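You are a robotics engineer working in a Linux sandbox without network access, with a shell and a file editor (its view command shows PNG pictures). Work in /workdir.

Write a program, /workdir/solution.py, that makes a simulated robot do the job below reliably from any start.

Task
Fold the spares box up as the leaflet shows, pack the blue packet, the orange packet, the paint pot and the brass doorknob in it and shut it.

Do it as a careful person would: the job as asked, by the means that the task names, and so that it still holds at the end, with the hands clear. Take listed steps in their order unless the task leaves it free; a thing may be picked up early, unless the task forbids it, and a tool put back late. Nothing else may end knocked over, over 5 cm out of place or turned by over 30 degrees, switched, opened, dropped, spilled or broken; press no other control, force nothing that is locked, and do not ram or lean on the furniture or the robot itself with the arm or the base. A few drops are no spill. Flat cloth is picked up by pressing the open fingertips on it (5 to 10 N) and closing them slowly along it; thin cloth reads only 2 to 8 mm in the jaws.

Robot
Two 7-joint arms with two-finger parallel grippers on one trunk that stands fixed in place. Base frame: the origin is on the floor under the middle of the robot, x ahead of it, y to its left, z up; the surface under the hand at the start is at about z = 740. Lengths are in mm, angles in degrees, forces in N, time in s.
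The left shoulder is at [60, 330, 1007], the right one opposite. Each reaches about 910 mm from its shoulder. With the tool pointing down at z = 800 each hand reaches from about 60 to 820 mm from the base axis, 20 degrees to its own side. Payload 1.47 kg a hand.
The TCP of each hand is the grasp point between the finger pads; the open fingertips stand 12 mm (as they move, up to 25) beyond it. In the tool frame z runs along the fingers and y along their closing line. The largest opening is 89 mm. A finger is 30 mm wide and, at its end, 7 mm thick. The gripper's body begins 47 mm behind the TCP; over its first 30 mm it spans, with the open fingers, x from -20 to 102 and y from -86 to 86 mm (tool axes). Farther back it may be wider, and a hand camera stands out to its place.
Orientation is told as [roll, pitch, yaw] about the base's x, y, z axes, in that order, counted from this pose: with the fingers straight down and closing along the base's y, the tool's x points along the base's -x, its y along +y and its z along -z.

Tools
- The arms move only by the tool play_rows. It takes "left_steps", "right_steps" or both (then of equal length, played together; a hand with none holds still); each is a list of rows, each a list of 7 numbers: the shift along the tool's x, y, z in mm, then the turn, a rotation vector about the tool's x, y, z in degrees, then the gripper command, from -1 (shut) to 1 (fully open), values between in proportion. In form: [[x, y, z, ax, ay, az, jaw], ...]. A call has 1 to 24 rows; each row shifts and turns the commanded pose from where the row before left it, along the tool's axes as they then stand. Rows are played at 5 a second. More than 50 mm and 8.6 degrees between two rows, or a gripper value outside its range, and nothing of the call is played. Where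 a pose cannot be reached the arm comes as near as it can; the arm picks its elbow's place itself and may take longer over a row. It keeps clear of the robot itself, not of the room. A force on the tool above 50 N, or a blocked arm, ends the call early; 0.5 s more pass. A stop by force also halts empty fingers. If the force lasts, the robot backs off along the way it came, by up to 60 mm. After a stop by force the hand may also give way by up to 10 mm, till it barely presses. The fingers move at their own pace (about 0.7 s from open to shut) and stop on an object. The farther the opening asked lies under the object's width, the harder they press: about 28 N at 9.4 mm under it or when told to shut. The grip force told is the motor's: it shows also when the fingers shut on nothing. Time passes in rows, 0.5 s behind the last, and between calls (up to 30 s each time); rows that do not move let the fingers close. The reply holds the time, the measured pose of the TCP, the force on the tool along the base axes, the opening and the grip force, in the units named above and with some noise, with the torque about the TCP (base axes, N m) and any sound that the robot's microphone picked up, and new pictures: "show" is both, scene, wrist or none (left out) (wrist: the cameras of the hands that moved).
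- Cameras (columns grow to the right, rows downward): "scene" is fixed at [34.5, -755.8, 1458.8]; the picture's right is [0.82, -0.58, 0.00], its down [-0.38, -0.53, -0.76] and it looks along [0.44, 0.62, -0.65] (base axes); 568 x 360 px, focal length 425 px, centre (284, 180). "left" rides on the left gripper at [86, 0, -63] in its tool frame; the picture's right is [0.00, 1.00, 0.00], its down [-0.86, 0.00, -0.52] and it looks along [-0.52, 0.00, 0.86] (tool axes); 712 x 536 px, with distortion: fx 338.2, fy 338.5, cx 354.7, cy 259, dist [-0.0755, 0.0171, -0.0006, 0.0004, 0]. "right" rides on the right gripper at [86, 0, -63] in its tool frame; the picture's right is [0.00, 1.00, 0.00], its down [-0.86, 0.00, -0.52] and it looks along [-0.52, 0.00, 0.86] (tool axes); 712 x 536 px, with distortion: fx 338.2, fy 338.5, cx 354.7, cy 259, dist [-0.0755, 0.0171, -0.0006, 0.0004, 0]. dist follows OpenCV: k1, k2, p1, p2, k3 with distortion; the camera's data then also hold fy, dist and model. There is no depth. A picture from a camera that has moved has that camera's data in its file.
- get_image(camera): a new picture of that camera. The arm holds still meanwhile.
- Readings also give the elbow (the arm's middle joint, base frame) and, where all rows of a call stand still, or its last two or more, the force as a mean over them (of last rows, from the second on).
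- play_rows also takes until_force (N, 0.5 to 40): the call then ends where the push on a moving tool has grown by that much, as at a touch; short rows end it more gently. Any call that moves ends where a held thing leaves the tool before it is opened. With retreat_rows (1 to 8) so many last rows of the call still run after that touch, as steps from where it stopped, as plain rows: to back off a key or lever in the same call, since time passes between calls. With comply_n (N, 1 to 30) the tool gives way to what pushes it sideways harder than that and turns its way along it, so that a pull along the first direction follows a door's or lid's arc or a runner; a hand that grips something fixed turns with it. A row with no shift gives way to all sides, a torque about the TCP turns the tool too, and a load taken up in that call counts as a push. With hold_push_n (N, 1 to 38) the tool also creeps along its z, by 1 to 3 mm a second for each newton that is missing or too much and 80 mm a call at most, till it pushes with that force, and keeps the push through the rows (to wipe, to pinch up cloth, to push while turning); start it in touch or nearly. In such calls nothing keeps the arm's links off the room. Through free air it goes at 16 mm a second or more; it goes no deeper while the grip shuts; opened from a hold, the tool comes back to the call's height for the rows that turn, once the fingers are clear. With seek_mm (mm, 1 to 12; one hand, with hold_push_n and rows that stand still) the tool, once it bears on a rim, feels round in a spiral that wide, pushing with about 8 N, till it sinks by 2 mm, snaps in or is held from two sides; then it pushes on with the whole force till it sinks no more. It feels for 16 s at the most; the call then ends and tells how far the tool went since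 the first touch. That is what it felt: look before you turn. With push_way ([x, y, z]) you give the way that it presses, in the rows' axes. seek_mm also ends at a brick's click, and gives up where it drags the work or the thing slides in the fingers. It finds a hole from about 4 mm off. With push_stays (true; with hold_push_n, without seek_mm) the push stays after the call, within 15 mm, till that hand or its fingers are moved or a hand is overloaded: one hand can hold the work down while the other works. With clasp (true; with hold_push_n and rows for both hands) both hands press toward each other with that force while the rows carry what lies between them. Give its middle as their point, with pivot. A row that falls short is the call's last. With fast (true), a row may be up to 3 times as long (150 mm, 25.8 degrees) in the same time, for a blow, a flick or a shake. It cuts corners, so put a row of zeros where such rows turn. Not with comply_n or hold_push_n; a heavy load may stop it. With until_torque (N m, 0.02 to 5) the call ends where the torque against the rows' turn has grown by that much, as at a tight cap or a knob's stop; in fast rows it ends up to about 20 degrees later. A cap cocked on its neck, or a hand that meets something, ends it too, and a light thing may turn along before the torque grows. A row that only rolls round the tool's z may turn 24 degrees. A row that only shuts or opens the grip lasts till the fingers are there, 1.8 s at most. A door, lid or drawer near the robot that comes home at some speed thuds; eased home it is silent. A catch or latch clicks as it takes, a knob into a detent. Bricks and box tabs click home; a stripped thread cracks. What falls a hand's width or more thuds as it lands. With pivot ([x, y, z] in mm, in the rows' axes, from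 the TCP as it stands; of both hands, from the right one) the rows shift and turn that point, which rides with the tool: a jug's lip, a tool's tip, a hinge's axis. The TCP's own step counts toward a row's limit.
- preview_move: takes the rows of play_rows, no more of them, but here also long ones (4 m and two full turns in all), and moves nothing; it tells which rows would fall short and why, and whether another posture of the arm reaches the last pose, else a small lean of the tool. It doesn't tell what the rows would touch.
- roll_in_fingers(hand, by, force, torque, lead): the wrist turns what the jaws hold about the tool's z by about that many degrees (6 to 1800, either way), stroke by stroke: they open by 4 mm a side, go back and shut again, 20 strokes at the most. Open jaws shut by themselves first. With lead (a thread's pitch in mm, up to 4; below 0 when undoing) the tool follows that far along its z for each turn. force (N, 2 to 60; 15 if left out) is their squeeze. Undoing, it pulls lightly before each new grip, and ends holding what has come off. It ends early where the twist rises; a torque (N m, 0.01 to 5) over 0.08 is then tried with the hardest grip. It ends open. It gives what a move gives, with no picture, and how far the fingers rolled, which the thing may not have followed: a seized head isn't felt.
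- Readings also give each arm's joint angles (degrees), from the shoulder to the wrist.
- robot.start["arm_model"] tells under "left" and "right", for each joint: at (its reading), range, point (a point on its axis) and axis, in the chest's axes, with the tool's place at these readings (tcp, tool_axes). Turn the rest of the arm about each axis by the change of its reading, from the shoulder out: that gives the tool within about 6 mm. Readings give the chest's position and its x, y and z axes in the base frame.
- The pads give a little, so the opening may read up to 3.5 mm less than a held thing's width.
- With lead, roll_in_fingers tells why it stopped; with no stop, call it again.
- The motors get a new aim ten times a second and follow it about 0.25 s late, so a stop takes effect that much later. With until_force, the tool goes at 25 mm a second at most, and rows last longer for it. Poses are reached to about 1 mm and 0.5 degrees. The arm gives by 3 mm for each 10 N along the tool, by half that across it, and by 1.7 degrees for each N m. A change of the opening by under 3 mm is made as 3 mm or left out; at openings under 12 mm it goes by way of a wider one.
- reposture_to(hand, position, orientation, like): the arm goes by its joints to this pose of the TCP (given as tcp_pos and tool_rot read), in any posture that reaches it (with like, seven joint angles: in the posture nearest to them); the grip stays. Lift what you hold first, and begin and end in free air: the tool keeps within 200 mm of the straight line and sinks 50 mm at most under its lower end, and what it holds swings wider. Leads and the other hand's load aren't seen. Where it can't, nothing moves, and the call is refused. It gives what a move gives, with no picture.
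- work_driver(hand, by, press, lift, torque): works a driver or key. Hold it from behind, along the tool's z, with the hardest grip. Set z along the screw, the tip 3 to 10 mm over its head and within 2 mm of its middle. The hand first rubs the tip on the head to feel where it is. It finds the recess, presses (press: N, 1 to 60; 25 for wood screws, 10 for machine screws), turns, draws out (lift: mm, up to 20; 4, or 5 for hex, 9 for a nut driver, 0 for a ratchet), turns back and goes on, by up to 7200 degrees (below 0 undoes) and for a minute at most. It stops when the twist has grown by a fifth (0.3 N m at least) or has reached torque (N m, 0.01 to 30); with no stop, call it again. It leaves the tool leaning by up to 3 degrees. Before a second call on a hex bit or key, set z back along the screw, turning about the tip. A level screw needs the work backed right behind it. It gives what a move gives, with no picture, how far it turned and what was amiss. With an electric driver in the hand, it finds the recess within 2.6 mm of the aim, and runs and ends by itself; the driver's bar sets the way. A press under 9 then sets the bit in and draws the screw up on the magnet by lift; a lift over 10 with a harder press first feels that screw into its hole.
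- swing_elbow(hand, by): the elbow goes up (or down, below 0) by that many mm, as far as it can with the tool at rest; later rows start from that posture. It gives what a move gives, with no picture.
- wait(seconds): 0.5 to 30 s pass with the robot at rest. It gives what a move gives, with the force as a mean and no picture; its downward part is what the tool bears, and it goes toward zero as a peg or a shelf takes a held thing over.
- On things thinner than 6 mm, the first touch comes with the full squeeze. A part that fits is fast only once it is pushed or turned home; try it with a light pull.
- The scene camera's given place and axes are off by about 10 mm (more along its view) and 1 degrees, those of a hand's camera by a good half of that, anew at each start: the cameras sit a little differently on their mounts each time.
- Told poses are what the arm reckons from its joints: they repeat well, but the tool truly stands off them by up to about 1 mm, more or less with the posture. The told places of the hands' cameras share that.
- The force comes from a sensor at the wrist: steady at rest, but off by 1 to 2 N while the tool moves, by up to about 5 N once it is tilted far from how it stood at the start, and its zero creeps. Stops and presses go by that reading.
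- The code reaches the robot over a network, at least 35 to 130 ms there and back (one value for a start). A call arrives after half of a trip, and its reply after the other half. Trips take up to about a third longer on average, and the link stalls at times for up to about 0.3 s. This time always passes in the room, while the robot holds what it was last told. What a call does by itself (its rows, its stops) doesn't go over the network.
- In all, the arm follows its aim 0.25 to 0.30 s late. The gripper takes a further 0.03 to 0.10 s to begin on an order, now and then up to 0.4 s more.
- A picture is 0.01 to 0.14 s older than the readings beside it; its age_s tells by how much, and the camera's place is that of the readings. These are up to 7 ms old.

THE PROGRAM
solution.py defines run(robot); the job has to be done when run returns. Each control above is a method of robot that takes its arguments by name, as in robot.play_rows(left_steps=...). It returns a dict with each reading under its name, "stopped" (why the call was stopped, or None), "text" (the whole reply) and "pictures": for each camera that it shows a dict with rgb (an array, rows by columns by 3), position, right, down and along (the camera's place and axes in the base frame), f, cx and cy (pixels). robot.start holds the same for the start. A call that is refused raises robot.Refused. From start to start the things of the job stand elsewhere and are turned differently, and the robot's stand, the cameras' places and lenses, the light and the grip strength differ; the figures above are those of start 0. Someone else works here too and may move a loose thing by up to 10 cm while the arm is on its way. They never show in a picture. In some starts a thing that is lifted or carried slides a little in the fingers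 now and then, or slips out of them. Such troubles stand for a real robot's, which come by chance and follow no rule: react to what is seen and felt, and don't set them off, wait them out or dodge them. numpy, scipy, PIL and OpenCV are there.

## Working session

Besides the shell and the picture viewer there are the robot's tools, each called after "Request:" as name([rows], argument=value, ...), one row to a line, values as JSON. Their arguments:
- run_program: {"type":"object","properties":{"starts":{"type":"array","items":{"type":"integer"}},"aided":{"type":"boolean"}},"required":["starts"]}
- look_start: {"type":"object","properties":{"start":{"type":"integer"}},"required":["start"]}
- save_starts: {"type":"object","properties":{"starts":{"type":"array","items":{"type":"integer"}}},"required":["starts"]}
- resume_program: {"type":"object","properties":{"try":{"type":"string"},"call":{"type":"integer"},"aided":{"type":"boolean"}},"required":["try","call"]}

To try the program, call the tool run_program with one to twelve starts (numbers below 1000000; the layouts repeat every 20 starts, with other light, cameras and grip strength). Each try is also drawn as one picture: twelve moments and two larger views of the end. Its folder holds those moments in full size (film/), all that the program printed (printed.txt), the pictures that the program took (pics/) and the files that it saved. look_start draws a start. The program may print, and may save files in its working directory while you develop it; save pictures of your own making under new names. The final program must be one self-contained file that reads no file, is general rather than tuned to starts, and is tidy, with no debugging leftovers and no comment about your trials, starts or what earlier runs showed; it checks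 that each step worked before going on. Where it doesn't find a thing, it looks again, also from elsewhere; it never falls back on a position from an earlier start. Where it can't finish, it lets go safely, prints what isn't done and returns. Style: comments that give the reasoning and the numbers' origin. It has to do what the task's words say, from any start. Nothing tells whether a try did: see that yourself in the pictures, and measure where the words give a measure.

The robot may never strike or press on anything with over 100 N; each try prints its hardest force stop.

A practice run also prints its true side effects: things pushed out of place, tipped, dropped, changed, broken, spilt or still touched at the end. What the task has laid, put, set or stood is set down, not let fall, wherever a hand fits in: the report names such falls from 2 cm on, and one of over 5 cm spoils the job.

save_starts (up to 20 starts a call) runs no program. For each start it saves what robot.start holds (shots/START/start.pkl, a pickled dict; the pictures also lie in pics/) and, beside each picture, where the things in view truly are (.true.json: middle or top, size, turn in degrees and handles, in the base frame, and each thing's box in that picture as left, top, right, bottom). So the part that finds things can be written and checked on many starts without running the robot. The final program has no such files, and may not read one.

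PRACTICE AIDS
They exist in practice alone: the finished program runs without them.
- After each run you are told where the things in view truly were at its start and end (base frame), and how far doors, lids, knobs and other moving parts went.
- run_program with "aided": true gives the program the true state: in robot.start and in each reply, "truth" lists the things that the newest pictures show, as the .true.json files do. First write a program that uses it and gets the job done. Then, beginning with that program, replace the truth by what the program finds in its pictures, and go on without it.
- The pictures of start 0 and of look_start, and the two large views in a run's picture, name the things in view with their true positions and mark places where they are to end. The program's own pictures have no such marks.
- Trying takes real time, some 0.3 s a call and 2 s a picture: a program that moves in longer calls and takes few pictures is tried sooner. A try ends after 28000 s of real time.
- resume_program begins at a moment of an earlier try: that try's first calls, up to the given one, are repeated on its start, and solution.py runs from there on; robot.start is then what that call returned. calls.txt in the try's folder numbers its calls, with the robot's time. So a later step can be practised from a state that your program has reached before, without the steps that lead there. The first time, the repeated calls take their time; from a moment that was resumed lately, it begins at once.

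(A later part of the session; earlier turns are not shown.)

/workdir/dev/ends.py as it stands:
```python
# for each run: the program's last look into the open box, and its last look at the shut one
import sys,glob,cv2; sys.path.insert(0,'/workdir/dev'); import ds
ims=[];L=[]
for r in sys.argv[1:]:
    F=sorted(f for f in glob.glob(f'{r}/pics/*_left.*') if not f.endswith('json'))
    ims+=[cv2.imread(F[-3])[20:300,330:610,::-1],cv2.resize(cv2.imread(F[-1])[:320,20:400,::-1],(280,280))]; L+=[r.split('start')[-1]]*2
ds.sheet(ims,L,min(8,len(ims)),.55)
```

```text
truly, parts that move: spares box inner wall turns from 90 (shut) to 0 (open) degrees: 0 at the start, 0 to 99.4 on the way, 85.2 at the end; spares box wall top turns from 90 (shut) to 0 (open) degrees: -0 at the start, -0 to 98.5 on the way, 93.9 at the end; spares box left side turns from 90 (shut) to 0 (open) degrees: 0 at the start, 0 to 158.9 on the way, 90.2 at the end; spares box front wall turns from 90 (shut) to 0 (open) degrees: -0 at the start, -0 to 90.6 on the way, 89.4 at the end; spares box left front ear turns from 90 (shut) to 0 (open) degrees: -0 at the start, -72.3 to 157.9 on the way, 89.6 at the end; spares box right side turns from 90 (shut) to 0 (open) degrees: 0 at the start, 0 to 157.7 on the way, 90.3 at the end; spares box back wall turns from 90 (shut) to 0 (open) degrees: -0 at the start, -0.1 to 90.5 on the way, 87.4 at the end; spares box right front ear turns from 90 (shut) to 0 (open) degrees: -0 at the start, -68.1 to 156.6 on the way, 89.6 at the end
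making room for the blank: the grip is empty
The box is folded, packed and shut.

start 40368: the program ran to its end; ended at 830 s after 424 calls; force stops 0; side effects: none; picture: runs/087_start40368/film.png
truly, at the start (base frame, mm): spares box middle [374.0, 136.0, 741.0], turned 8.0 degrees; blue packet middle [351.0, -160.0, 751.0], turned -74.0 degrees; spares box inside top [374.0, 137.0, 743.0], turned 8.0 degrees; orange packet middle [310.0, -248.0, 752.0], turned 153.0 degrees; paint pot middle [246.0, -54.0, 758.0], turned -19.0 degrees; brass doorknob middle [338.0, -87.0, 755.0], turned 57.0 degrees; spares box right front ear middle [500.0, 35.0, 741.0], turned to -0.0 degrees (shut 90.0, open 0.0); spares box right side middle [484.0, 152.0, 741.0], turned to 0.0 degrees (shut 90.0, open 0.0); spares box front wall middle [391.0, 21.0, 741.0], turned to -0.0 degrees (shut 90.0, open 0.0); spares box wall top middle [395.0, -6.0, 741.0], turned to -0.0 degrees (shut 90.0, open 0.0); spares box inner wall middle [399.0, -33.0, 741.0], turned to 0.0 degrees (shut 90.0, open 0.0); spares box right back ear middle [467.0, 266.0, 741.0], turned to 0.0 degrees (shut 90.0, open 0.0); spares box back wall middle [358.0, 250.0, 741.0], turned to -0.0 degrees (shut 90.0, open 0.0); spares box left front ear middle [282.0, 4.0, 741.0], turned to -0.0 degrees (shut 90.0, open 0.0); spares box left side middle [265.0, 120.0, 741.0], turned to 0.0 degrees (shut 90.0, open 0.0); spares box left back ear middle [248.0, 234.0, 741.0], turned to 0.0 degrees (shut 90.0, open 0.0)
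truly, at the end (base frame, mm): spares box middle [378.0, -77.0, 741.0], turned 0.0 degrees; spares box inside top [378.0, -75.0, 743.0], turned 0.0 degrees; spares box right lid wing middle [457.0, -74.0, 770.0], turned to 97.6 degrees (shut 90.0, open 0.0); spares box right side middle [464.0, -78.0, 766.0], turned to 90.0 degrees (shut 90.0, open 0.0); spares box lid middle [378.0, -70.0, 789.0], turned to 92.9 degrees (shut 90.0, open 0.0); spares box wall top middle [377.0, -165.0, 789.0], turned to 91.0 degrees (shut 90.0, open 0.0); spares box right front ear middle [434.0, -166.0, 766.0], turned to 89.6 degrees (shut 90.0, open 0.0); spares box right back ear middle [438.0, 11.0, 765.0], turned to 89.4 degrees (shut 90.0, open 0.0); spares box lid flap middle [377.0, -157.0, 769.0], turned to 86.8 degrees (shut 90.0, open 0.0); spares box inner wall middle [377.0, -162.0, 766.0], turned to 88.2 degrees (shut 90.0, open 0.0); spares box front wall middle [377.0, -169.0, 766.0], turned to 89.4 degrees (shut 90.0, open 0.0); spares box back wall middle [379.0, 16.0, 766.0], turned to 87.4 degrees (shut 90.0, open 0.0); spares box left lid wing middle [298.0, -72.0, 770.0], turned to 95.7 degrees (shut 90.0, open 0.0); spares box left side middle [291.0, -76.0, 766.0], turned to 90.0 degrees (shut 90.0, open 0.0); blue work shorts middle [862.0, -150.0, 743.0], its own corners (two of the hem, then the upper outer ends) [[1100.0, -467.0, 747.0], [1100.0, 167.0, 747.0], [620.0, 48.0, 747.0], [621.0, -345.0, 751.0]], the middle of its top edge [620.0, -150.0, 742.0], 100% lying open
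truly, parts that move: spares box right front ear turns from 90 (shut) to 0 (open) degrees: -0 at the start, -69.2 to 157.6 on the way, 89.6 at the end; spares box right side turns from 90 (shut) to 0 (open) degrees: 0 at the start, 0 to 158 on the way, 90 at the end; spares box front wall turns from 90 (shut) to 0 (open) degrees: -0 at the start, -0 to 90.6 on the way, 89.4 at the end; spares box wall top turns from 90 (shut) to 0 (open) degrees: -0 at the start, -0 to 98.4 on the way, 91 at the end; spares box inner wall turns from 90 (shut) to 0 (open) degrees: 0 at the start, 0 to 109.4 on the way, 88.2 at the end; spares box right back ear turns from 90 (shut) to 0 (open) degrees: 0 at the start, -69.1 to 156 on the way, 89.4 at the end; spares box back wall turns from 90 (shut) to 0 (open) degrees: -0 at the start, -0.1 to 90.5 on the way, 87.4 at the end; spares box left front ear turns from 90 (shut) to 0 (open) degrees: -0 at the start, -73.1 to 156 on the way, 89.6 at the end
The box is folded, packed and shut.

start 40489: the program ran to its end; ended at 750 s after 403 calls; force stops 0; side effects: none; picture: runs/087_start40489/film.png
truly, at the start (base frame, mm): spares box middle [382.0, 43.0, 741.0], turned 16.0 degrees; blue packet middle [366.0, -435.0, 751.0], turned 6.0 degrees; spares box inside top [382.0, 45.0, 743.0], turned 16.0 degrees; orange packet middle [473.0, -287.0, 752.0], turned -32.0 degrees; paint pot middle [401.0, -204.0, 758.0], turned -29.0 degrees; brass doorknob middle [350.0, -277.0, 755.0], turned -111.0 degrees; spares box right front ear middle [521.0, -39.0, 741.0], turned to -0.0 degrees (shut 90.0, open 0.0); spares box front wall middle [414.0, -68.0, 741.0], turned to -0.0 degrees (shut 90.0,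 open 0.0); spares box wall top middle [422.0, -94.0, 741.0], turned to -0.0 degrees (shut 90.0, open 0.0); spares box inner wall middle [429.0, -120.0, 741.0], turned to 0.0 degrees (shut 90.0, open 0.0); spares box right side middle [489.0, 74.0, 741.0], turned to 0.0 degrees (shut 90.0, open 0.0); spares box left front ear middle [309.0, -100.0, 741.0], turned to -0.0 degrees (shut 90.0, open 0.0); spares box left side middle [276.0, 13.0, 741.0], turned to 0.0 degrees (shut 90.0, open 0.0); spares box right back ear middle [456.0, 185.0, 741.0], turned to 0.0 degrees (shut 90.0, open 0.0); spares box back wall middle [350.0, 155.0, 741.0], turned to -0.0 degrees (shut 90.0, open 0.0); spares box leaflet middle [698.0, 191.0, 873.0], turned -92.0 degrees
truly, at the end (base frame, mm): spares box middle [393.0, -64.0, 741.0], turned 0.0 degrees; spares box inside top [393.0, -62.0, 743.0], turned 0.0 degrees; spares box right lid wing middle [473.0, -60.0, 771.0], turned to 96.7 degrees (shut 90.0, open 0.0); spares box right side middle [480.0, -64.0, 766.0], turned to 90.1 degrees (shut 90.0, open 0.0); spares box lid middle [393.0, -57.0, 789.0], turned to 92.6 degrees (shut 90.0, open 0.0); spares box wall top middle [393.0, -153.0, 790.0], turned to 89.8 degrees (shut 90.0, open 0.0); spares box right back ear middle [453.0, 25.0, 765.0], turned to 89.4 degrees (shut 90.0, open 0.0); spares box lid flap middle [393.0, -144.0, 770.0], turned to 87.0 degrees (shut 90.0, open 0.0); spares box inner wall middle [393.0, -149.0, 766.0], turned to 89.3 degrees (shut 90.0, open 0.0); spares box front wall middle [393.0, -156.0, 766.0], turned to 89.4 degrees (shut 90.0, open 0.0); spares box back wall middle [393.0, 29.0, 766.0], turned to 87.4 degrees (shut 90.0, open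 0.0); spares box left lid wing middle [313.0, -60.0, 771.0], turned to 95.4 degrees (shut 90.0, open 0.0); spares box left side middle [307.0, -64.0, 766.0], turned to 90.0 degrees (shut 90.0, open 0.0); spares box leaflet middle [698.0, 191.0, 873.0], turned -92.0 degrees
truly, parts that move: spares box right front ear turns from 90 (shut) to 0 (open) degrees: -0 at the start, -69.8 to 157 on the way, 89.6 at the end; spares box front wall turns from 90 (shut) to 0 (open) degrees: -0 at the start, -0 to 90.6 on the way, 89.4 at the end; spares box wall top turns from 90 (shut) to 0 (open) degrees: -0 at the start, -0 to 98.4 on the way, 89.8 at the end; spares box inner wall turns from 90 (shut) to 0 (open) degrees: 0 at the start, 0 to 109.6 on the way, 89.3 at the end; spares box right side turns from 90 (shut) to 0 (open) degrees: 0 at the start, 0 to 158.2 on the way, 90.1 at the end; spares box left front ear turns from 90 (shut) to 0 (open) degrees: -0 at the start, -73.5 to 156.5 on the way, 89.6 at the end; spares box left side turns from 90 (shut) to 0 (open) degrees: 0 at the start, 0 to 159.3 on the way, 90 at the end; spares box right back ear turns from 90 (shut) to 0 (open) degrees: 0 at the start, -69.8 to 155.3 on the way, 89.4 at the end
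The box is folded, packed and shut.

start 40510: the program ran to its end; ended at 834 s after 444 calls; force stops 0; side effects: none; picture: runs/087_start40510/film.png
truly, at the start (base frame, mm): spares box middle [329.0, 220.0, 741.0], turned 2.0 degrees; blue packet middle [401.0, -95.0, 751.0], turned 9.0 degrees; spares box inside top [328.0, 222.0, 743.0], turned 2.0 degrees; orange packet middle [458.0, -276.0, 752.0], turned 106.0 degrees; paint pot middle [296.0, -163.0, 758.0], turned -15.0 degrees; brass doorknob middle [275.0, -232.0, 755.0], turned 76.0 degrees; spares box right side middle [439.0, 223.0, 741.0], turned to 0.0 degrees (shut 90.0, open 0.0); spares box right front ear middle [442.0, 106.0, 741.0], turned to -0.0 degrees (shut 90.0, open 0.0); spares box front wall middle [332.0, 104.0, 741.0], turned to -0.0 degrees (shut 90.0, open 0.0); spares box right back ear middle [436.0, 338.0, 741.0], turned to 0.0 degrees (shut 90.0, open 0.0); spares box wall top middle [332.0, 77.0, 741.0], turned to -0.0 degrees (shut 90.0, open 0.0); spares box back wall middle [325.0, 336.0, 741.0], turned to -0.0 degrees (shut 90.0, open 0.0); spares box inner wall middle [333.0, 50.0, 741.0], turned to 0.0 degrees (shut 90.0, open 0.0); spares box left side middle [218.0, 217.0, 741.0], turned to 0.0 degrees (shut 90.0, open 0.0); spares box left front ear middle [221.0, 100.0, 741.0], turned to -0.0 degrees (shut 90.0, open 0.0); spares box left back ear middle [215.0, 332.0, 741.0], turned to 0.0 degrees (shut 90.0, open 0.0)
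truly, at the end (base frame, mm): spares box middle [377.0, -76.0, 741.0], turned -1.0 degrees; spares box inside top [377.0, -74.0, 743.0], turned -1.0 degrees; spares box right lid wing middle [457.0, -73.0, 771.0], turned to 97.7 degrees (shut 90.0, open 0.0); spares box right side middle [463.0, -77.0, 766.0], turned to 91.4 degrees (shut 90.0, open 0.0); spares box lid middle [377.0, -69.0, 790.0], turned to 92.6 degrees (shut 90.0, open 0.0); spares box wall top middle [376.0, -164.0, 789.0], turned to 92.9 degrees (shut 90.0, open 0.0); spares box right back ear middle [438.0, 12.0, 765.0], turned to 89.5 degrees (shut 90.0, open 0.0); spares box lid flap middle [376.0, -156.0, 770.0], turned to 87.0 degrees (shut 90.0, open 0.0); spares box inner wall middle [376.0, -160.0, 766.0], turned to 86.2 degrees (shut 90.0, open 0.0); spares box front wall middle [376.0, -168.0, 766.0], turned to 89.4 degrees (shut 90.0, open 0.0); spares box back wall middle [379.0, 17.0, 766.0], turned to 87.4 degrees (shut 90.0, open 0.0); spares box left lid wing middle [297.0, -71.0, 771.0], turned to 94.7 degrees (shut 90.0, open 0.0); spares box left side middle [291.0, -74.0, 766.0], turned to 91.3 degrees (shut 90.0, open 0.0); blue work shorts middle [862.0, -150.0, 743.0], its own corners (two of the hem, then the upper outer ends) [[1100.0, -467.0, 747.0], [1100.0, 167.0, 747.0], [620.0, 48.0, 747.0], [621.0, -345.0, 751.0]], the middle of its top edge [620.0, -150.0, 742.0], 100% lying open
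truly, parts that move: spares box right side turns from 90 (shut) to 0 (open) degrees: 0 at the start, 0 to 158.4 on the way, 91.4 at the end; spares box right front ear turns from 90 (shut) to 0 (open) degrees: -0 at the start, -70.6 to 157.6 on the way, 89.6 at the end; spares box front wall turns from 90 (shut) to 0 (open) degrees: -0 at the start, -0 to 90.6 on the way, 89.4 at the end; spares box right back ear turns from 90 (shut) to 0 (open) degrees: 0 at the start, -70.6 to 158.1 on the way, 89.5 at the end; spares box wall top turns from 90 (shut) to 0 (open) degrees: -0 at the start, -0 to 98.9 on the way, 92.9 at the end; spares box back wall turns from 90 (shut) to 0 (open) degrees: -0 at the start, -0.1 to 90.5 on the way, 87.4 at the end; spares box inner wall turns from 90 (shut) to 0 (open) degrees: 0 at the start, 0 to 109.2 on the way, 86.2 at the end; spares box left side turns from 90 (shut) to 0 (open) degrees: 0 at the start, 0 to 159 on the way, 91.3 at the end
The box is folded, packed and shut.

start 40631: the program ran to its end; ended at 846 s after 442 calls; force stops 0; side effects: none; picture: runs/087_start40631/film.png
truly, at the start (base frame, mm): spares box middle [411.0, 55.0, 741.0], turned 19.0 degrees; blue packet middle [486.0, -296.0, 751.0], turned 27.0 degrees; spares box inside top [411.0, 56.0, 743.0], turned 19.0 degrees; orange packet middle [467.0, -187.0, 752.0], turned -34.0 degrees; paint pot middle [432.0, -425.0, 758.0], turned 154.0 degrees; brass doorknob middle [285.0, -185.0, 755.0], turned 65.0 degrees; spares box front wall middle [449.0, -55.0, 741.0], turned to -0.0 degrees (shut 90.0, open 0.0); spares box wall top middle [458.0, -81.0, 741.0], turned to -0.0 degrees (shut 90.0, open 0.0);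 spares box inner wall middle [467.0, -106.0, 741.0], turned to 0.0 degrees (shut 90.0, open 0.0); spares box right front ear middle [554.0, -20.0, 741.0], turned to -0.0 degrees (shut 90.0, open 0.0); spares box left front ear middle [345.0, -92.0, 741.0], turned to -0.0 degrees (shut 90.0, open 0.0); spares box right side middle [516.0, 91.0, 741.0], turned to 0.0 degrees (shut 90.0, open 0.0); spares box left side middle [307.0, 19.0, 741.0], turned to 0.0 degrees (shut 90.0, open 0.0); spares box back wall middle [373.0, 164.0, 741.0], turned to -0.0 degrees (shut 90.0, open 0.0); spares box right back ear middle [478.0, 200.0, 741.0], turned to 0.0 degrees (shut 90.0, open 0.0); spares box left back ear middle [269.0, 128.0, 741.0], turned to 0.0 degrees (shut 90.0, open 0.0)
truly, at the end (base frame, mm): spares box middle [390.0, -60.0, 741.0], turned 1.0 degrees; spares box inside top [390.0, -59.0, 743.0], turned 1.0 degrees; spares box right lid wing middle [469.0, -55.0, 770.0], turned to 98.3 degrees (shut 90.0, open 0.0); spares box right side middle [477.0, -59.0, 766.0], turned to 90.0 degrees (shut 90.0, open 0.0); spares box lid middle [390.0, -53.0, 789.0], turned to 92.9 degrees (shut 90.0, open 0.0); spares box wall top middle [392.0, -149.0, 789.0], turned to 90.7 degrees (shut 90.0, open 0.0); spares box right front ear middle [449.0, -148.0, 766.0], turned to 89.6 degrees (shut 90.0, open 0.0); spares box lid flap middle [391.0, -141.0, 769.0], turned to 86.8 degrees (shut 90.0, open 0.0); spares box inner wall middle [392.0, -145.0, 766.0], turned to 88.5 degrees (shut 90.0, open 0.0); spares box front wall middle [392.0, -152.0, 766.0], turned to 89.4 degrees (shut 90.0, open 0.0); spares box back wall middle [388.0, 32.0, 766.0], turned to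 87.4 degrees (shut 90.0, open 0.0); spares box left lid wing middle [312.0, -58.0, 771.0], turned to 101.7 degrees (shut 90.0, open 0.0); spares box left side middle [304.0, -62.0, 766.0], turned to 91.2 degrees (shut 90.0, open 0.0); spares box leaflet middle [726.0, 285.0, 873.0], turned -96.0 degrees
truly, parts that move: spares box front wall turns from 90 (shut) to 0 (open) degrees: -0 at the start, -0 to 90.6 on the way, 89.4 at the end; spares box wall top turns from 90 (shut) to 0 (open) degrees: -0 at the start, -0 to 98.6 on the way, 90.7 at the end; spares box inner wall turns from 90 (shut) to 0 (open) degrees: 0 at the start, 0 to 109.3 on the way, 88.5 at the end; spares box right front ear turns from 90 (shut) to 0 (open) degrees: -0 at the start, -69.1 to 157 on the way, 89.6 at the end; spares box left front ear turns from 90 (shut) to 0 (open) degrees: -0 at the start, -71.7 to 159.6 on the way, 89.6 at the end; spares box right side turns from 90 (shut) to 0 (open) degrees: 0 at the start, 0 to 158 on the way, 90 at the end; spares box left side turns from 90 (shut) to 0 (open) degrees: 0 at the start, 0 to 158.7 on the way, 91.2 at the end; spares box back wall turns from 90 (shut) to 0 (open) degrees: -0 at the start, -0.1 to 90.5 on the way, 87.4 at the end
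making room for the blank: stopped in row 9 (right hand): the held thing left the tool; the commanded pose is now the measured one
making room for the blank: stopped in row 3 (right hand): the held thing left the tool; the commanded pose is now the measured one
The box is folded, packed and shut.

start 40753: the program ran to its end; ended at 777 s after 420 calls; force stops 0; side effects: none; picture: runs/087_start40753/film.png
truly, at the start (base frame, mm): spares box middle [386.0, 21.0, 741.0], turned -28.0 degrees; blue packet middle [297.0, -275.0, 751.0], turned -37.0 degrees; spares box inside top [387.0, 22.0, 743.0], turned -28.0 degrees; orange packet middle [396.0, -316.0, 752.0], turned -40.0 degrees; paint pot middle [446.0, -419.0, 758.0], turned 16.0 degrees; brass doorknob middle [564.0, -181.0, 755.0], turned 78.0 degrees; spares box front wall middle [331.0, -81.0, 741.0], turned to -0.0 degrees (shut 90.0, open 0.0); spares box wall top middle [318.0, -105.0, 741.0], turned to -0.0 degrees (shut 90.0, open 0.0); spares box right front ear middle [428.0, -135.0, 741.0], turned to -0.0 degrees (shut 90.0, open 0.0); spares box right side middle [483.0, -32.0, 741.0], turned to 0.0 degrees (shut 90.0, open 0.0); spares box inner wall middle [305.0, -129.0, 741.0], turned to 0.0 degrees (shut 90.0, open 0.0); spares box left front ear middle [233.0, -30.0, 741.0], turned to -0.0 degrees (shut 90.0, open 0.0); spares box left side middle [289.0, 73.0, 741.0], turned to 0.0 degrees (shut 90.0, open 0.0); spares box back wall middle [441.0, 123.0, 741.0], turned to -0.0 degrees (shut 90.0, open 0.0); spares box right back ear middle [538.0, 70.0, 741.0], turned to 0.0 degrees (shut 90.0, open 0.0); spares box left back ear middle [343.0, 174.0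, 741.0], turned to 0.0 degrees (shut 90.0, open 0.0)
truly, at the end (base frame, mm): spares box middle [395.0, -70.0, 741.0], turned 0.0 degrees; spares box inside top [395.0, -68.0, 743.0], turned 0.0 degrees; spares box right lid wing middle [475.0, -66.0, 771.0], turned to 98.6 degrees (shut 90.0, open 0.0); spares box right side middle [482.0, -70.0, 766.0], turned to 90.3 degrees (shut 90.0, open 0.0); spares box lid middle [395.0, -63.0, 789.0], turned to 92.6 degrees (shut 90.0, open 0.0); spares box wall top middle [395.0, -158.0, 789.0], turned to 91.7 degrees (shut 90.0, open 0.0); spares box right front ear middle [452.0, -158.0, 765.0], turned to 89.6 degrees (shut 90.0, open 0.0); spares box right back ear middle [455.0, 18.0, 765.0], turned to 89.4 degrees (shut 90.0, open 0.0); spares box lid flap middle [395.0, -150.0, 770.0], turned to 87.0 degrees (shut 90.0, open 0.0); spares box inner wall middle [395.0, -154.0, 766.0], turned to 87.4 degrees (shut 90.0, open 0.0); spares box front wall middle [395.0, -162.0, 766.0], turned to 89.4 degrees (shut 90.0, open 0.0); spares box back wall middle [396.0, 23.0, 766.0], turned to 87.4 degrees (shut 90.0, open 0.0); spares box left lid wing middle [316.0, -66.0, 771.0], turned to 96.9 degrees (shut 90.0, open 0.0); spares box left side middle [309.0, -69.0, 766.0], turned to 90.4 degrees (shut 90.0, open 0.0); spares box leaflet middle [719.0, 283.0, 873.0], turned -83.0 degrees
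truly, parts that move: spares box front wall turns from 90 (shut) to 0 (open) degrees: -0 at the start, -0 to 90.6 on the way, 89.4 at the end; spares box wall top turns from 90 (shut) to 0 (open) degrees: -0 at the start, -0.1 to 98.5 on the way, 91.7 at the end; spares box right front ear turns from 90 (shut) to 0 (open) degrees: -0 at the start, -70.7 to 157.3 on the way, 89.6 at the end; spares box right side turns from 90 (shut) to 0 (open) degrees: 0 at the start, 0 to 158.5 on the way, 90.3 at the end; spares box inner wall turns from 90 (shut) to 0 (open) degrees: 0 at the start, -0.1 to 109.1 on the way, 87.4 at the end; spares box left front ear turns from 90 (shut) to 0 (open) degrees: -0 at the start, -71.5 to 160.9 on the way, 89.6 at the end; spares box left side turns from 90 (shut) to 0 (open) degrees: 0 at the start, 0 to 158.7 on the way, 90.4 at the end; spares box back wall turns from 90 (shut) to 0 (open) degrees: -0 at the start, -0.1 to 90.5 on the way, 87.4 at the end
The box is folded, packed and shut.

start 40875: the program ran to its end; ended at 885 s after 463 calls; force stops 0; side effects: none; picture: runs/087_start40875/film.png
truly, at the start (base frame, mm): spares box middle [398.0, 208.0, 741.0], turned 14.0 degrees; blue packet middle [317.0, -295.0, 751.0], turned -63.0 degrees; spares box inside top [397.0, 210.0, 743.0], turned 14.0 degrees; orange packet middle [472.0, -150.0, 752.0], turned -89.0 degrees; paint pot middle [297.0, -193.0, 758.0], turned -4.0 degrees; brass doorknob middle [411.0, -43.0, 755.0], turned 11.0 degrees; spares box wall top middle [431.0, 69.0, 741.0], turned to -0.0 degrees (shut 90.0, open 0.0); spares box front wall middle [425.0, 96.0, 741.0], turned to -0.0 degrees (shut 90.0, open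 0.0); spares box inner wall middle [438.0, 43.0, 741.0], turned to 0.0 degrees (shut 90.0, open 0.0); spares box right front ear middle [533.0, 120.0, 741.0], turned to -0.0 degrees (shut 90.0, open 0.0); spares box left front ear middle [318.0, 68.0, 741.0], turned to -0.0 degrees (shut 90.0, open 0.0); spares box right side middle [505.0, 234.0, 741.0], turned to 0.0 degrees (shut 90.0, open 0.0); spares box left side middle [290.0, 182.0, 741.0], turned to 0.0 degrees (shut 90.0, open 0.0); spares box back wall middle [370.0, 321.0, 741.0], turned to -0.0 degrees (shut 90.0, open 0.0); spares box right back ear middle [478.0, 346.0, 741.0], turned to 0.0 degrees (shut 90.0, open 0.0); spares box left back ear middle [263.0, 294.0, 741.0], turned to 0.0 degrees (shut 90.0, open 0.0)
truly, at the end (base frame, mm): spares box middle [380.0, -73.0, 741.0], turned -1.0 degrees; spares box inside top [380.0, -71.0, 743.0], turned -1.0 degrees; spares box right lid wing middle [459.0, -70.0, 770.0], turned to 97.8 degrees (shut 90.0, open 0.0); spares box right side middle [466.0, -75.0, 766.0], turned to 90.0 degrees (shut 90.0, open 0.0); spares box lid middle [380.0, -66.0, 789.0], turned to 92.9 degrees (shut 90.0, open 0.0); spares box wall top middle [378.0, -162.0, 790.0], turned to 90.4 degrees (shut 90.0, open 0.0); spares box right front ear middle [436.0, -162.0, 766.0], turned to 89.6 degrees (shut 90.0, open 0.0); spares box right back ear middle [441.0, 14.0, 765.0], turned to 89.4 degrees (shut 90.0, open 0.0); spares box lid flap middle [378.0, -153.0, 769.0], turned to 86.8 degrees (shut 90.0, open 0.0); spares box inner wall middle [378.0, -158.0, 766.0], turned to 88.8 degrees (shut 90.0, open 0.0); spares box front wall middle [378.0, -165.0, 766.0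], turned to 89.4 degrees (shut 90.0, open 0.0); spares box back wall middle [381.0, 20.0, 766.0], turned to 87.4 degrees (shut 90.0, open 0.0); spares box left lid wing middle [300.0, -68.0, 770.0], turned to 96.1 degrees (shut 90.0, open 0.0); spares box left side middle [293.0, -72.0, 766.0], turned to 90.4 degrees (shut 90.0, open 0.0); blue work shorts middle [862.0, -150.0, 743.0], its own corners (two of the hem, then the upper outer ends) [[1100.0, -467.0, 747.0], [1100.0, 167.0, 747.0], [620.0, 48.0, 747.0], [621.0, -345.0, 751.0]], the middle of its top edge [620.0, -150.0, 742.0], 100% lying open
truly, parts that move: spares box wall top turns from 90 (shut) to 0 (open) degrees: -0 at the start, -0 to 98.4 on the way, 90.4 at the end; spares box front wall turns from 90 (shut) to 0 (open) degrees: -0 at the start, -0 to 90.6 on the way, 89.4 at the end; spares box inner wall turns from 90 (shut) to 0 (open) degrees: 0 at the start, 0 to 109.6 on the way, 88.8 at the end; spares box right front ear turns from 90 (shut) to 0 (open) degrees: -0 at the start, -68.8 to 157.7 on the way, 89.6 at the end; spares box left front ear turns from 90 (shut) to 0 (open) degrees: -0 at the start, -72.2 to 159.7 on the way, 89.6 at the end; spares box right side turns from 90 (shut) to 0 (open) degrees: 0 at the start, 0 to 157.9 on the way, 90 at the end; spares box left side turns from 90 (shut) to 0 (open) degrees: 0 at the start, 0 to 158.9 on the way, 90.4 at the end; spares box back wall turns from 90 (shut) to 0 (open) degrees: -0 at the start, -0.1 to 90.5 on the way, 87.4 at the end
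packing: the grip is empty
packing: stopped in row 4 (right hand): the held thing left the tool; the commanded pose is now the measured one
packing: stopped in row 15 (right hand): the held thing left the tool; the commanded pose is now the measured one
The box is folded, packed and shut.

start 40999: the program ran to its end; ended at 823 s after 417 calls; force stops 0; side effects: none; picture: runs/087_start40999/film.png
truly, at the start (base frame, mm): spares box middle [401.0, 130.0, 741.0], turned -3.0 degrees; blue packet middle [417.0, -248.0, 751.0], turned -38.0 degrees; spares box inside top [401.0, 131.0, 743.0], turned -3.0 degrees; orange packet middle [430.0, -153.0, 752.0], turned 78.0 degrees; paint pot middle [319.0, -167.0, 758.0], turned 146.0 degrees; brass doorknob middle [321.0, -76.0, 755.0], turned 140.0 degrees; spares box right side middle [512.0, 123.0, 741.0], turned to 0.0 degrees (shut 90.0, open 0.0); spares box front wall middle [394.0, 14.0, 741.0], turned to -0.0 degrees (shut 90.0, open 0.0); spares box right front ear middle [505.0, 6.0, 741.0], turned to -0.0 degrees (shut 90.0, open 0.0); spares box wall top middle [393.0, -13.0, 741.0], turned to -0.0 degrees (shut 90.0, open 0.0); spares box back wall middle [408.0, 245.0, 741.0], turned to -0.0 degrees (shut 90.0, open 0.0); spares box inner wall middle [391.0, -40.0, 741.0], turned to 0.0 degrees (shut 90.0, open 0.0); spares box right back ear middle [519.0, 238.0, 741.0], turned to 0.0 degrees (shut 90.0, open 0.0); spares box left side middle [291.0, 136.0, 741.0], turned to 0.0 degrees (shut 90.0, open 0.0); spares box left front ear middle [284.0, 19.0, 741.0], turned to -0.0 degrees (shut 90.0, open 0.0); spares box left back ear middle [298.0, 251.0, 741.0],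 turned to 0.0 degrees (shut 90.0, open 0.0)
truly, at the end (base frame, mm): spares box middle [380.0, -80.0, 741.0], turned -1.0 degrees; spares box inside top [380.0, -78.0, 743.0], turned -1.0 degrees; spares box right lid wing middle [460.0, -77.0, 772.0], turned to 96.8 degrees (shut 90.0, open 0.0); spares box right side middle [466.0, -81.0, 766.0], turned to 90.5 degrees (shut 90.0, open 0.0); spares box lid middle [380.0, -73.0, 790.0], turned to 92.2 degrees (shut 90.0, open 0.0); spares box wall top middle [379.0, -169.0, 789.0], turned to 91.4 degrees (shut 90.0, open 0.0); spares box right front ear middle [436.0, -169.0, 765.0], turned to 89.6 degrees (shut 90.0, open 0.0); spares box right back ear middle [440.0, 8.0, 765.0], turned to 89.4 degrees (shut 90.0, open 0.0); spares box lid flap middle [379.0, -160.0, 771.0], turned to 87.3 degrees (shut 90.0, open 0.0); spares box inner wall middle [379.0, -165.0, 766.0], turned to 87.7 degrees (shut 90.0, open 0.0); spares box front wall middle [379.0, -172.0, 766.0], turned to 89.4 degrees (shut 90.0, open 0.0); spares box back wall middle [381.0, 13.0, 766.0], turned to 87.4 degrees (shut 90.0, open 0.0); spares box left lid wing middle [299.0, -76.0, 772.0], turned to 95.1 degrees (shut 90.0, open 0.0); spares box left side middle [294.0, -79.0, 766.0], turned to 91.4 degrees (shut 90.0, open 0.0)
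truly, parts that move: spares box right side turns from 90 (shut) to 0 (open) degrees: 0 at the start, 0 to 157.7 on the way, 90.5 at the end; spares box front wall turns from 90 (shut) to 0 (open) degrees: -0 at the start, -0 to 90.7 on the way, 89.4 at the end; spares box right front ear turns from 90 (shut) to 0 (open) degrees: -0 at the start, -68.3 to 157.5 on the way, 89.6 at the end; spares box wall top turns from 90 (shut) to 0 (open) degrees: -0 at the start, -0 to 98.7 on the way, 91.4 at the end; spares box back wall turns from 90 (shut) to 0 (open) degrees: -0 at the start, -0.1 to 90.5 on the way, 87.4 at the end; spares box inner wall turns from 90 (shut) to 0 (open) degrees: 0 at the start, 0 to 108.9 on the way, 87.7 at the end; spares box right back ear turns from 90 (shut) to 0 (open) degrees: 0 at the start, -68.3 to 156.4 on the way, 89.4 at the end; spares box left side turns from 90 (shut) to 0 (open) degrees: 0 at the start, 0 to 158.9 on the way, 91.4 at the end
The box is folded, packed and shut.
```

```bash
cd /workdir && python3 dev/ends.py runs/087_* && cmp solution.py dev/solution_v5.py && cmp solution.py runs/087_start40999/solution.py && echo final-is-the-tested-file; grep -nE "open\(|pickle|imread|imwrite|np\.load|truth" solution.py; for k in "held thing" "grip is empty"; do echo "$k: $(cat runs/08[67]_*/printed.txt | grep -c "$k") in $(grep -l "$k" runs/08[67]_*/printed.txt | wc -l) tries"; done; cat runs/08[67]_*/printed.txt | cut -c1-40 | sort | uniq -c
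```

```text
final-is-the-tested-file
held thing: 7 in 4 tries
grip is empty: 5 in 5 tries
     20 The box is folded, packed and shut.
      3 making room for the blank: stopped in ro
      2 making room for the blank: the grip is e
      1 packing: stopped in row 15 (right hand):
      1 packing: stopped in row 4 (right hand): 
      2 packing: stopped in row 5 (right hand): 
      3 packing: the grip is empty
```

View /workdir/a.png

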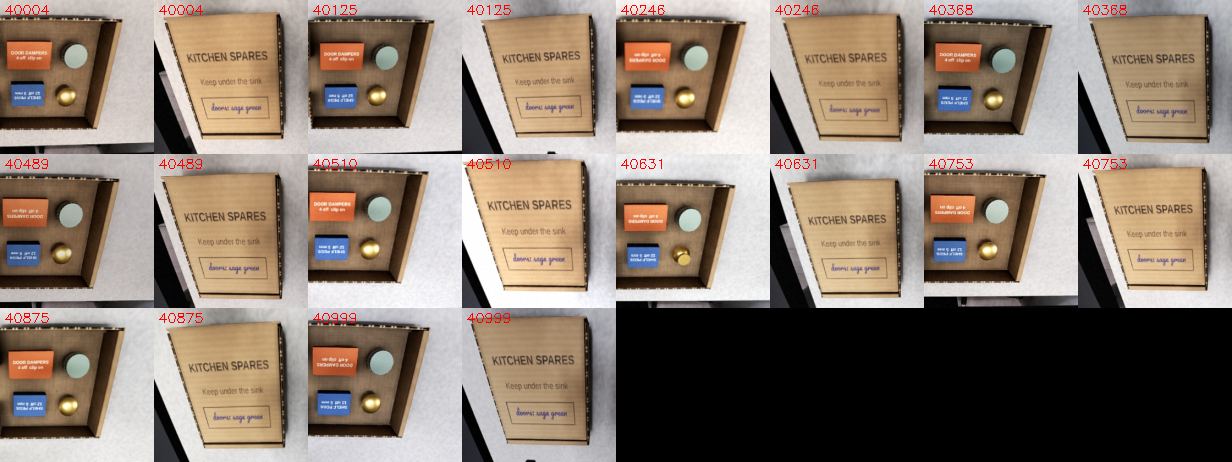

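```bash
cd /workdir && python3 - <<'EOF'
import glob, cv2, numpy as np
out=[]
for r in ('087_start40631','087_start40753'):
    F=sorted(f for f in glob.glob(f'runs/{r}/pics/*_left.*') if not f.endswith('json'))
    out.append(cv2.resize(cv2.imread(F[-3])[80:250,330:510],None,fx=2.4,fy=2.4,interpolation=cv2.INTER_CUBIC))
cv2.imwrite('b.png',np.hstack(out))
EOF
```

```text
(no output)
```

View /workdir/b.png

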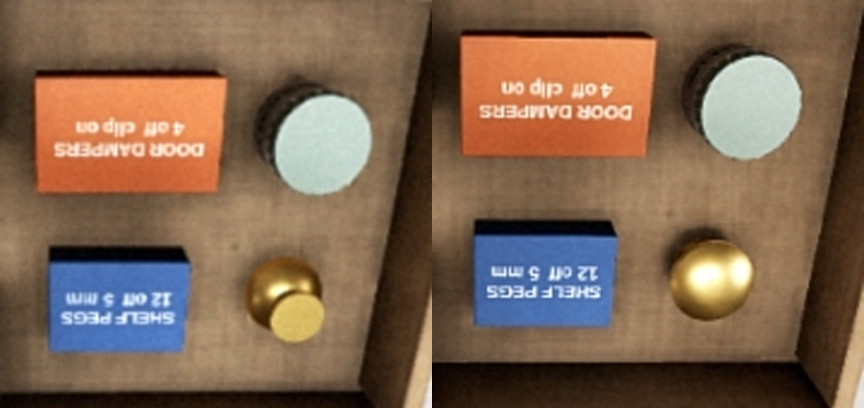

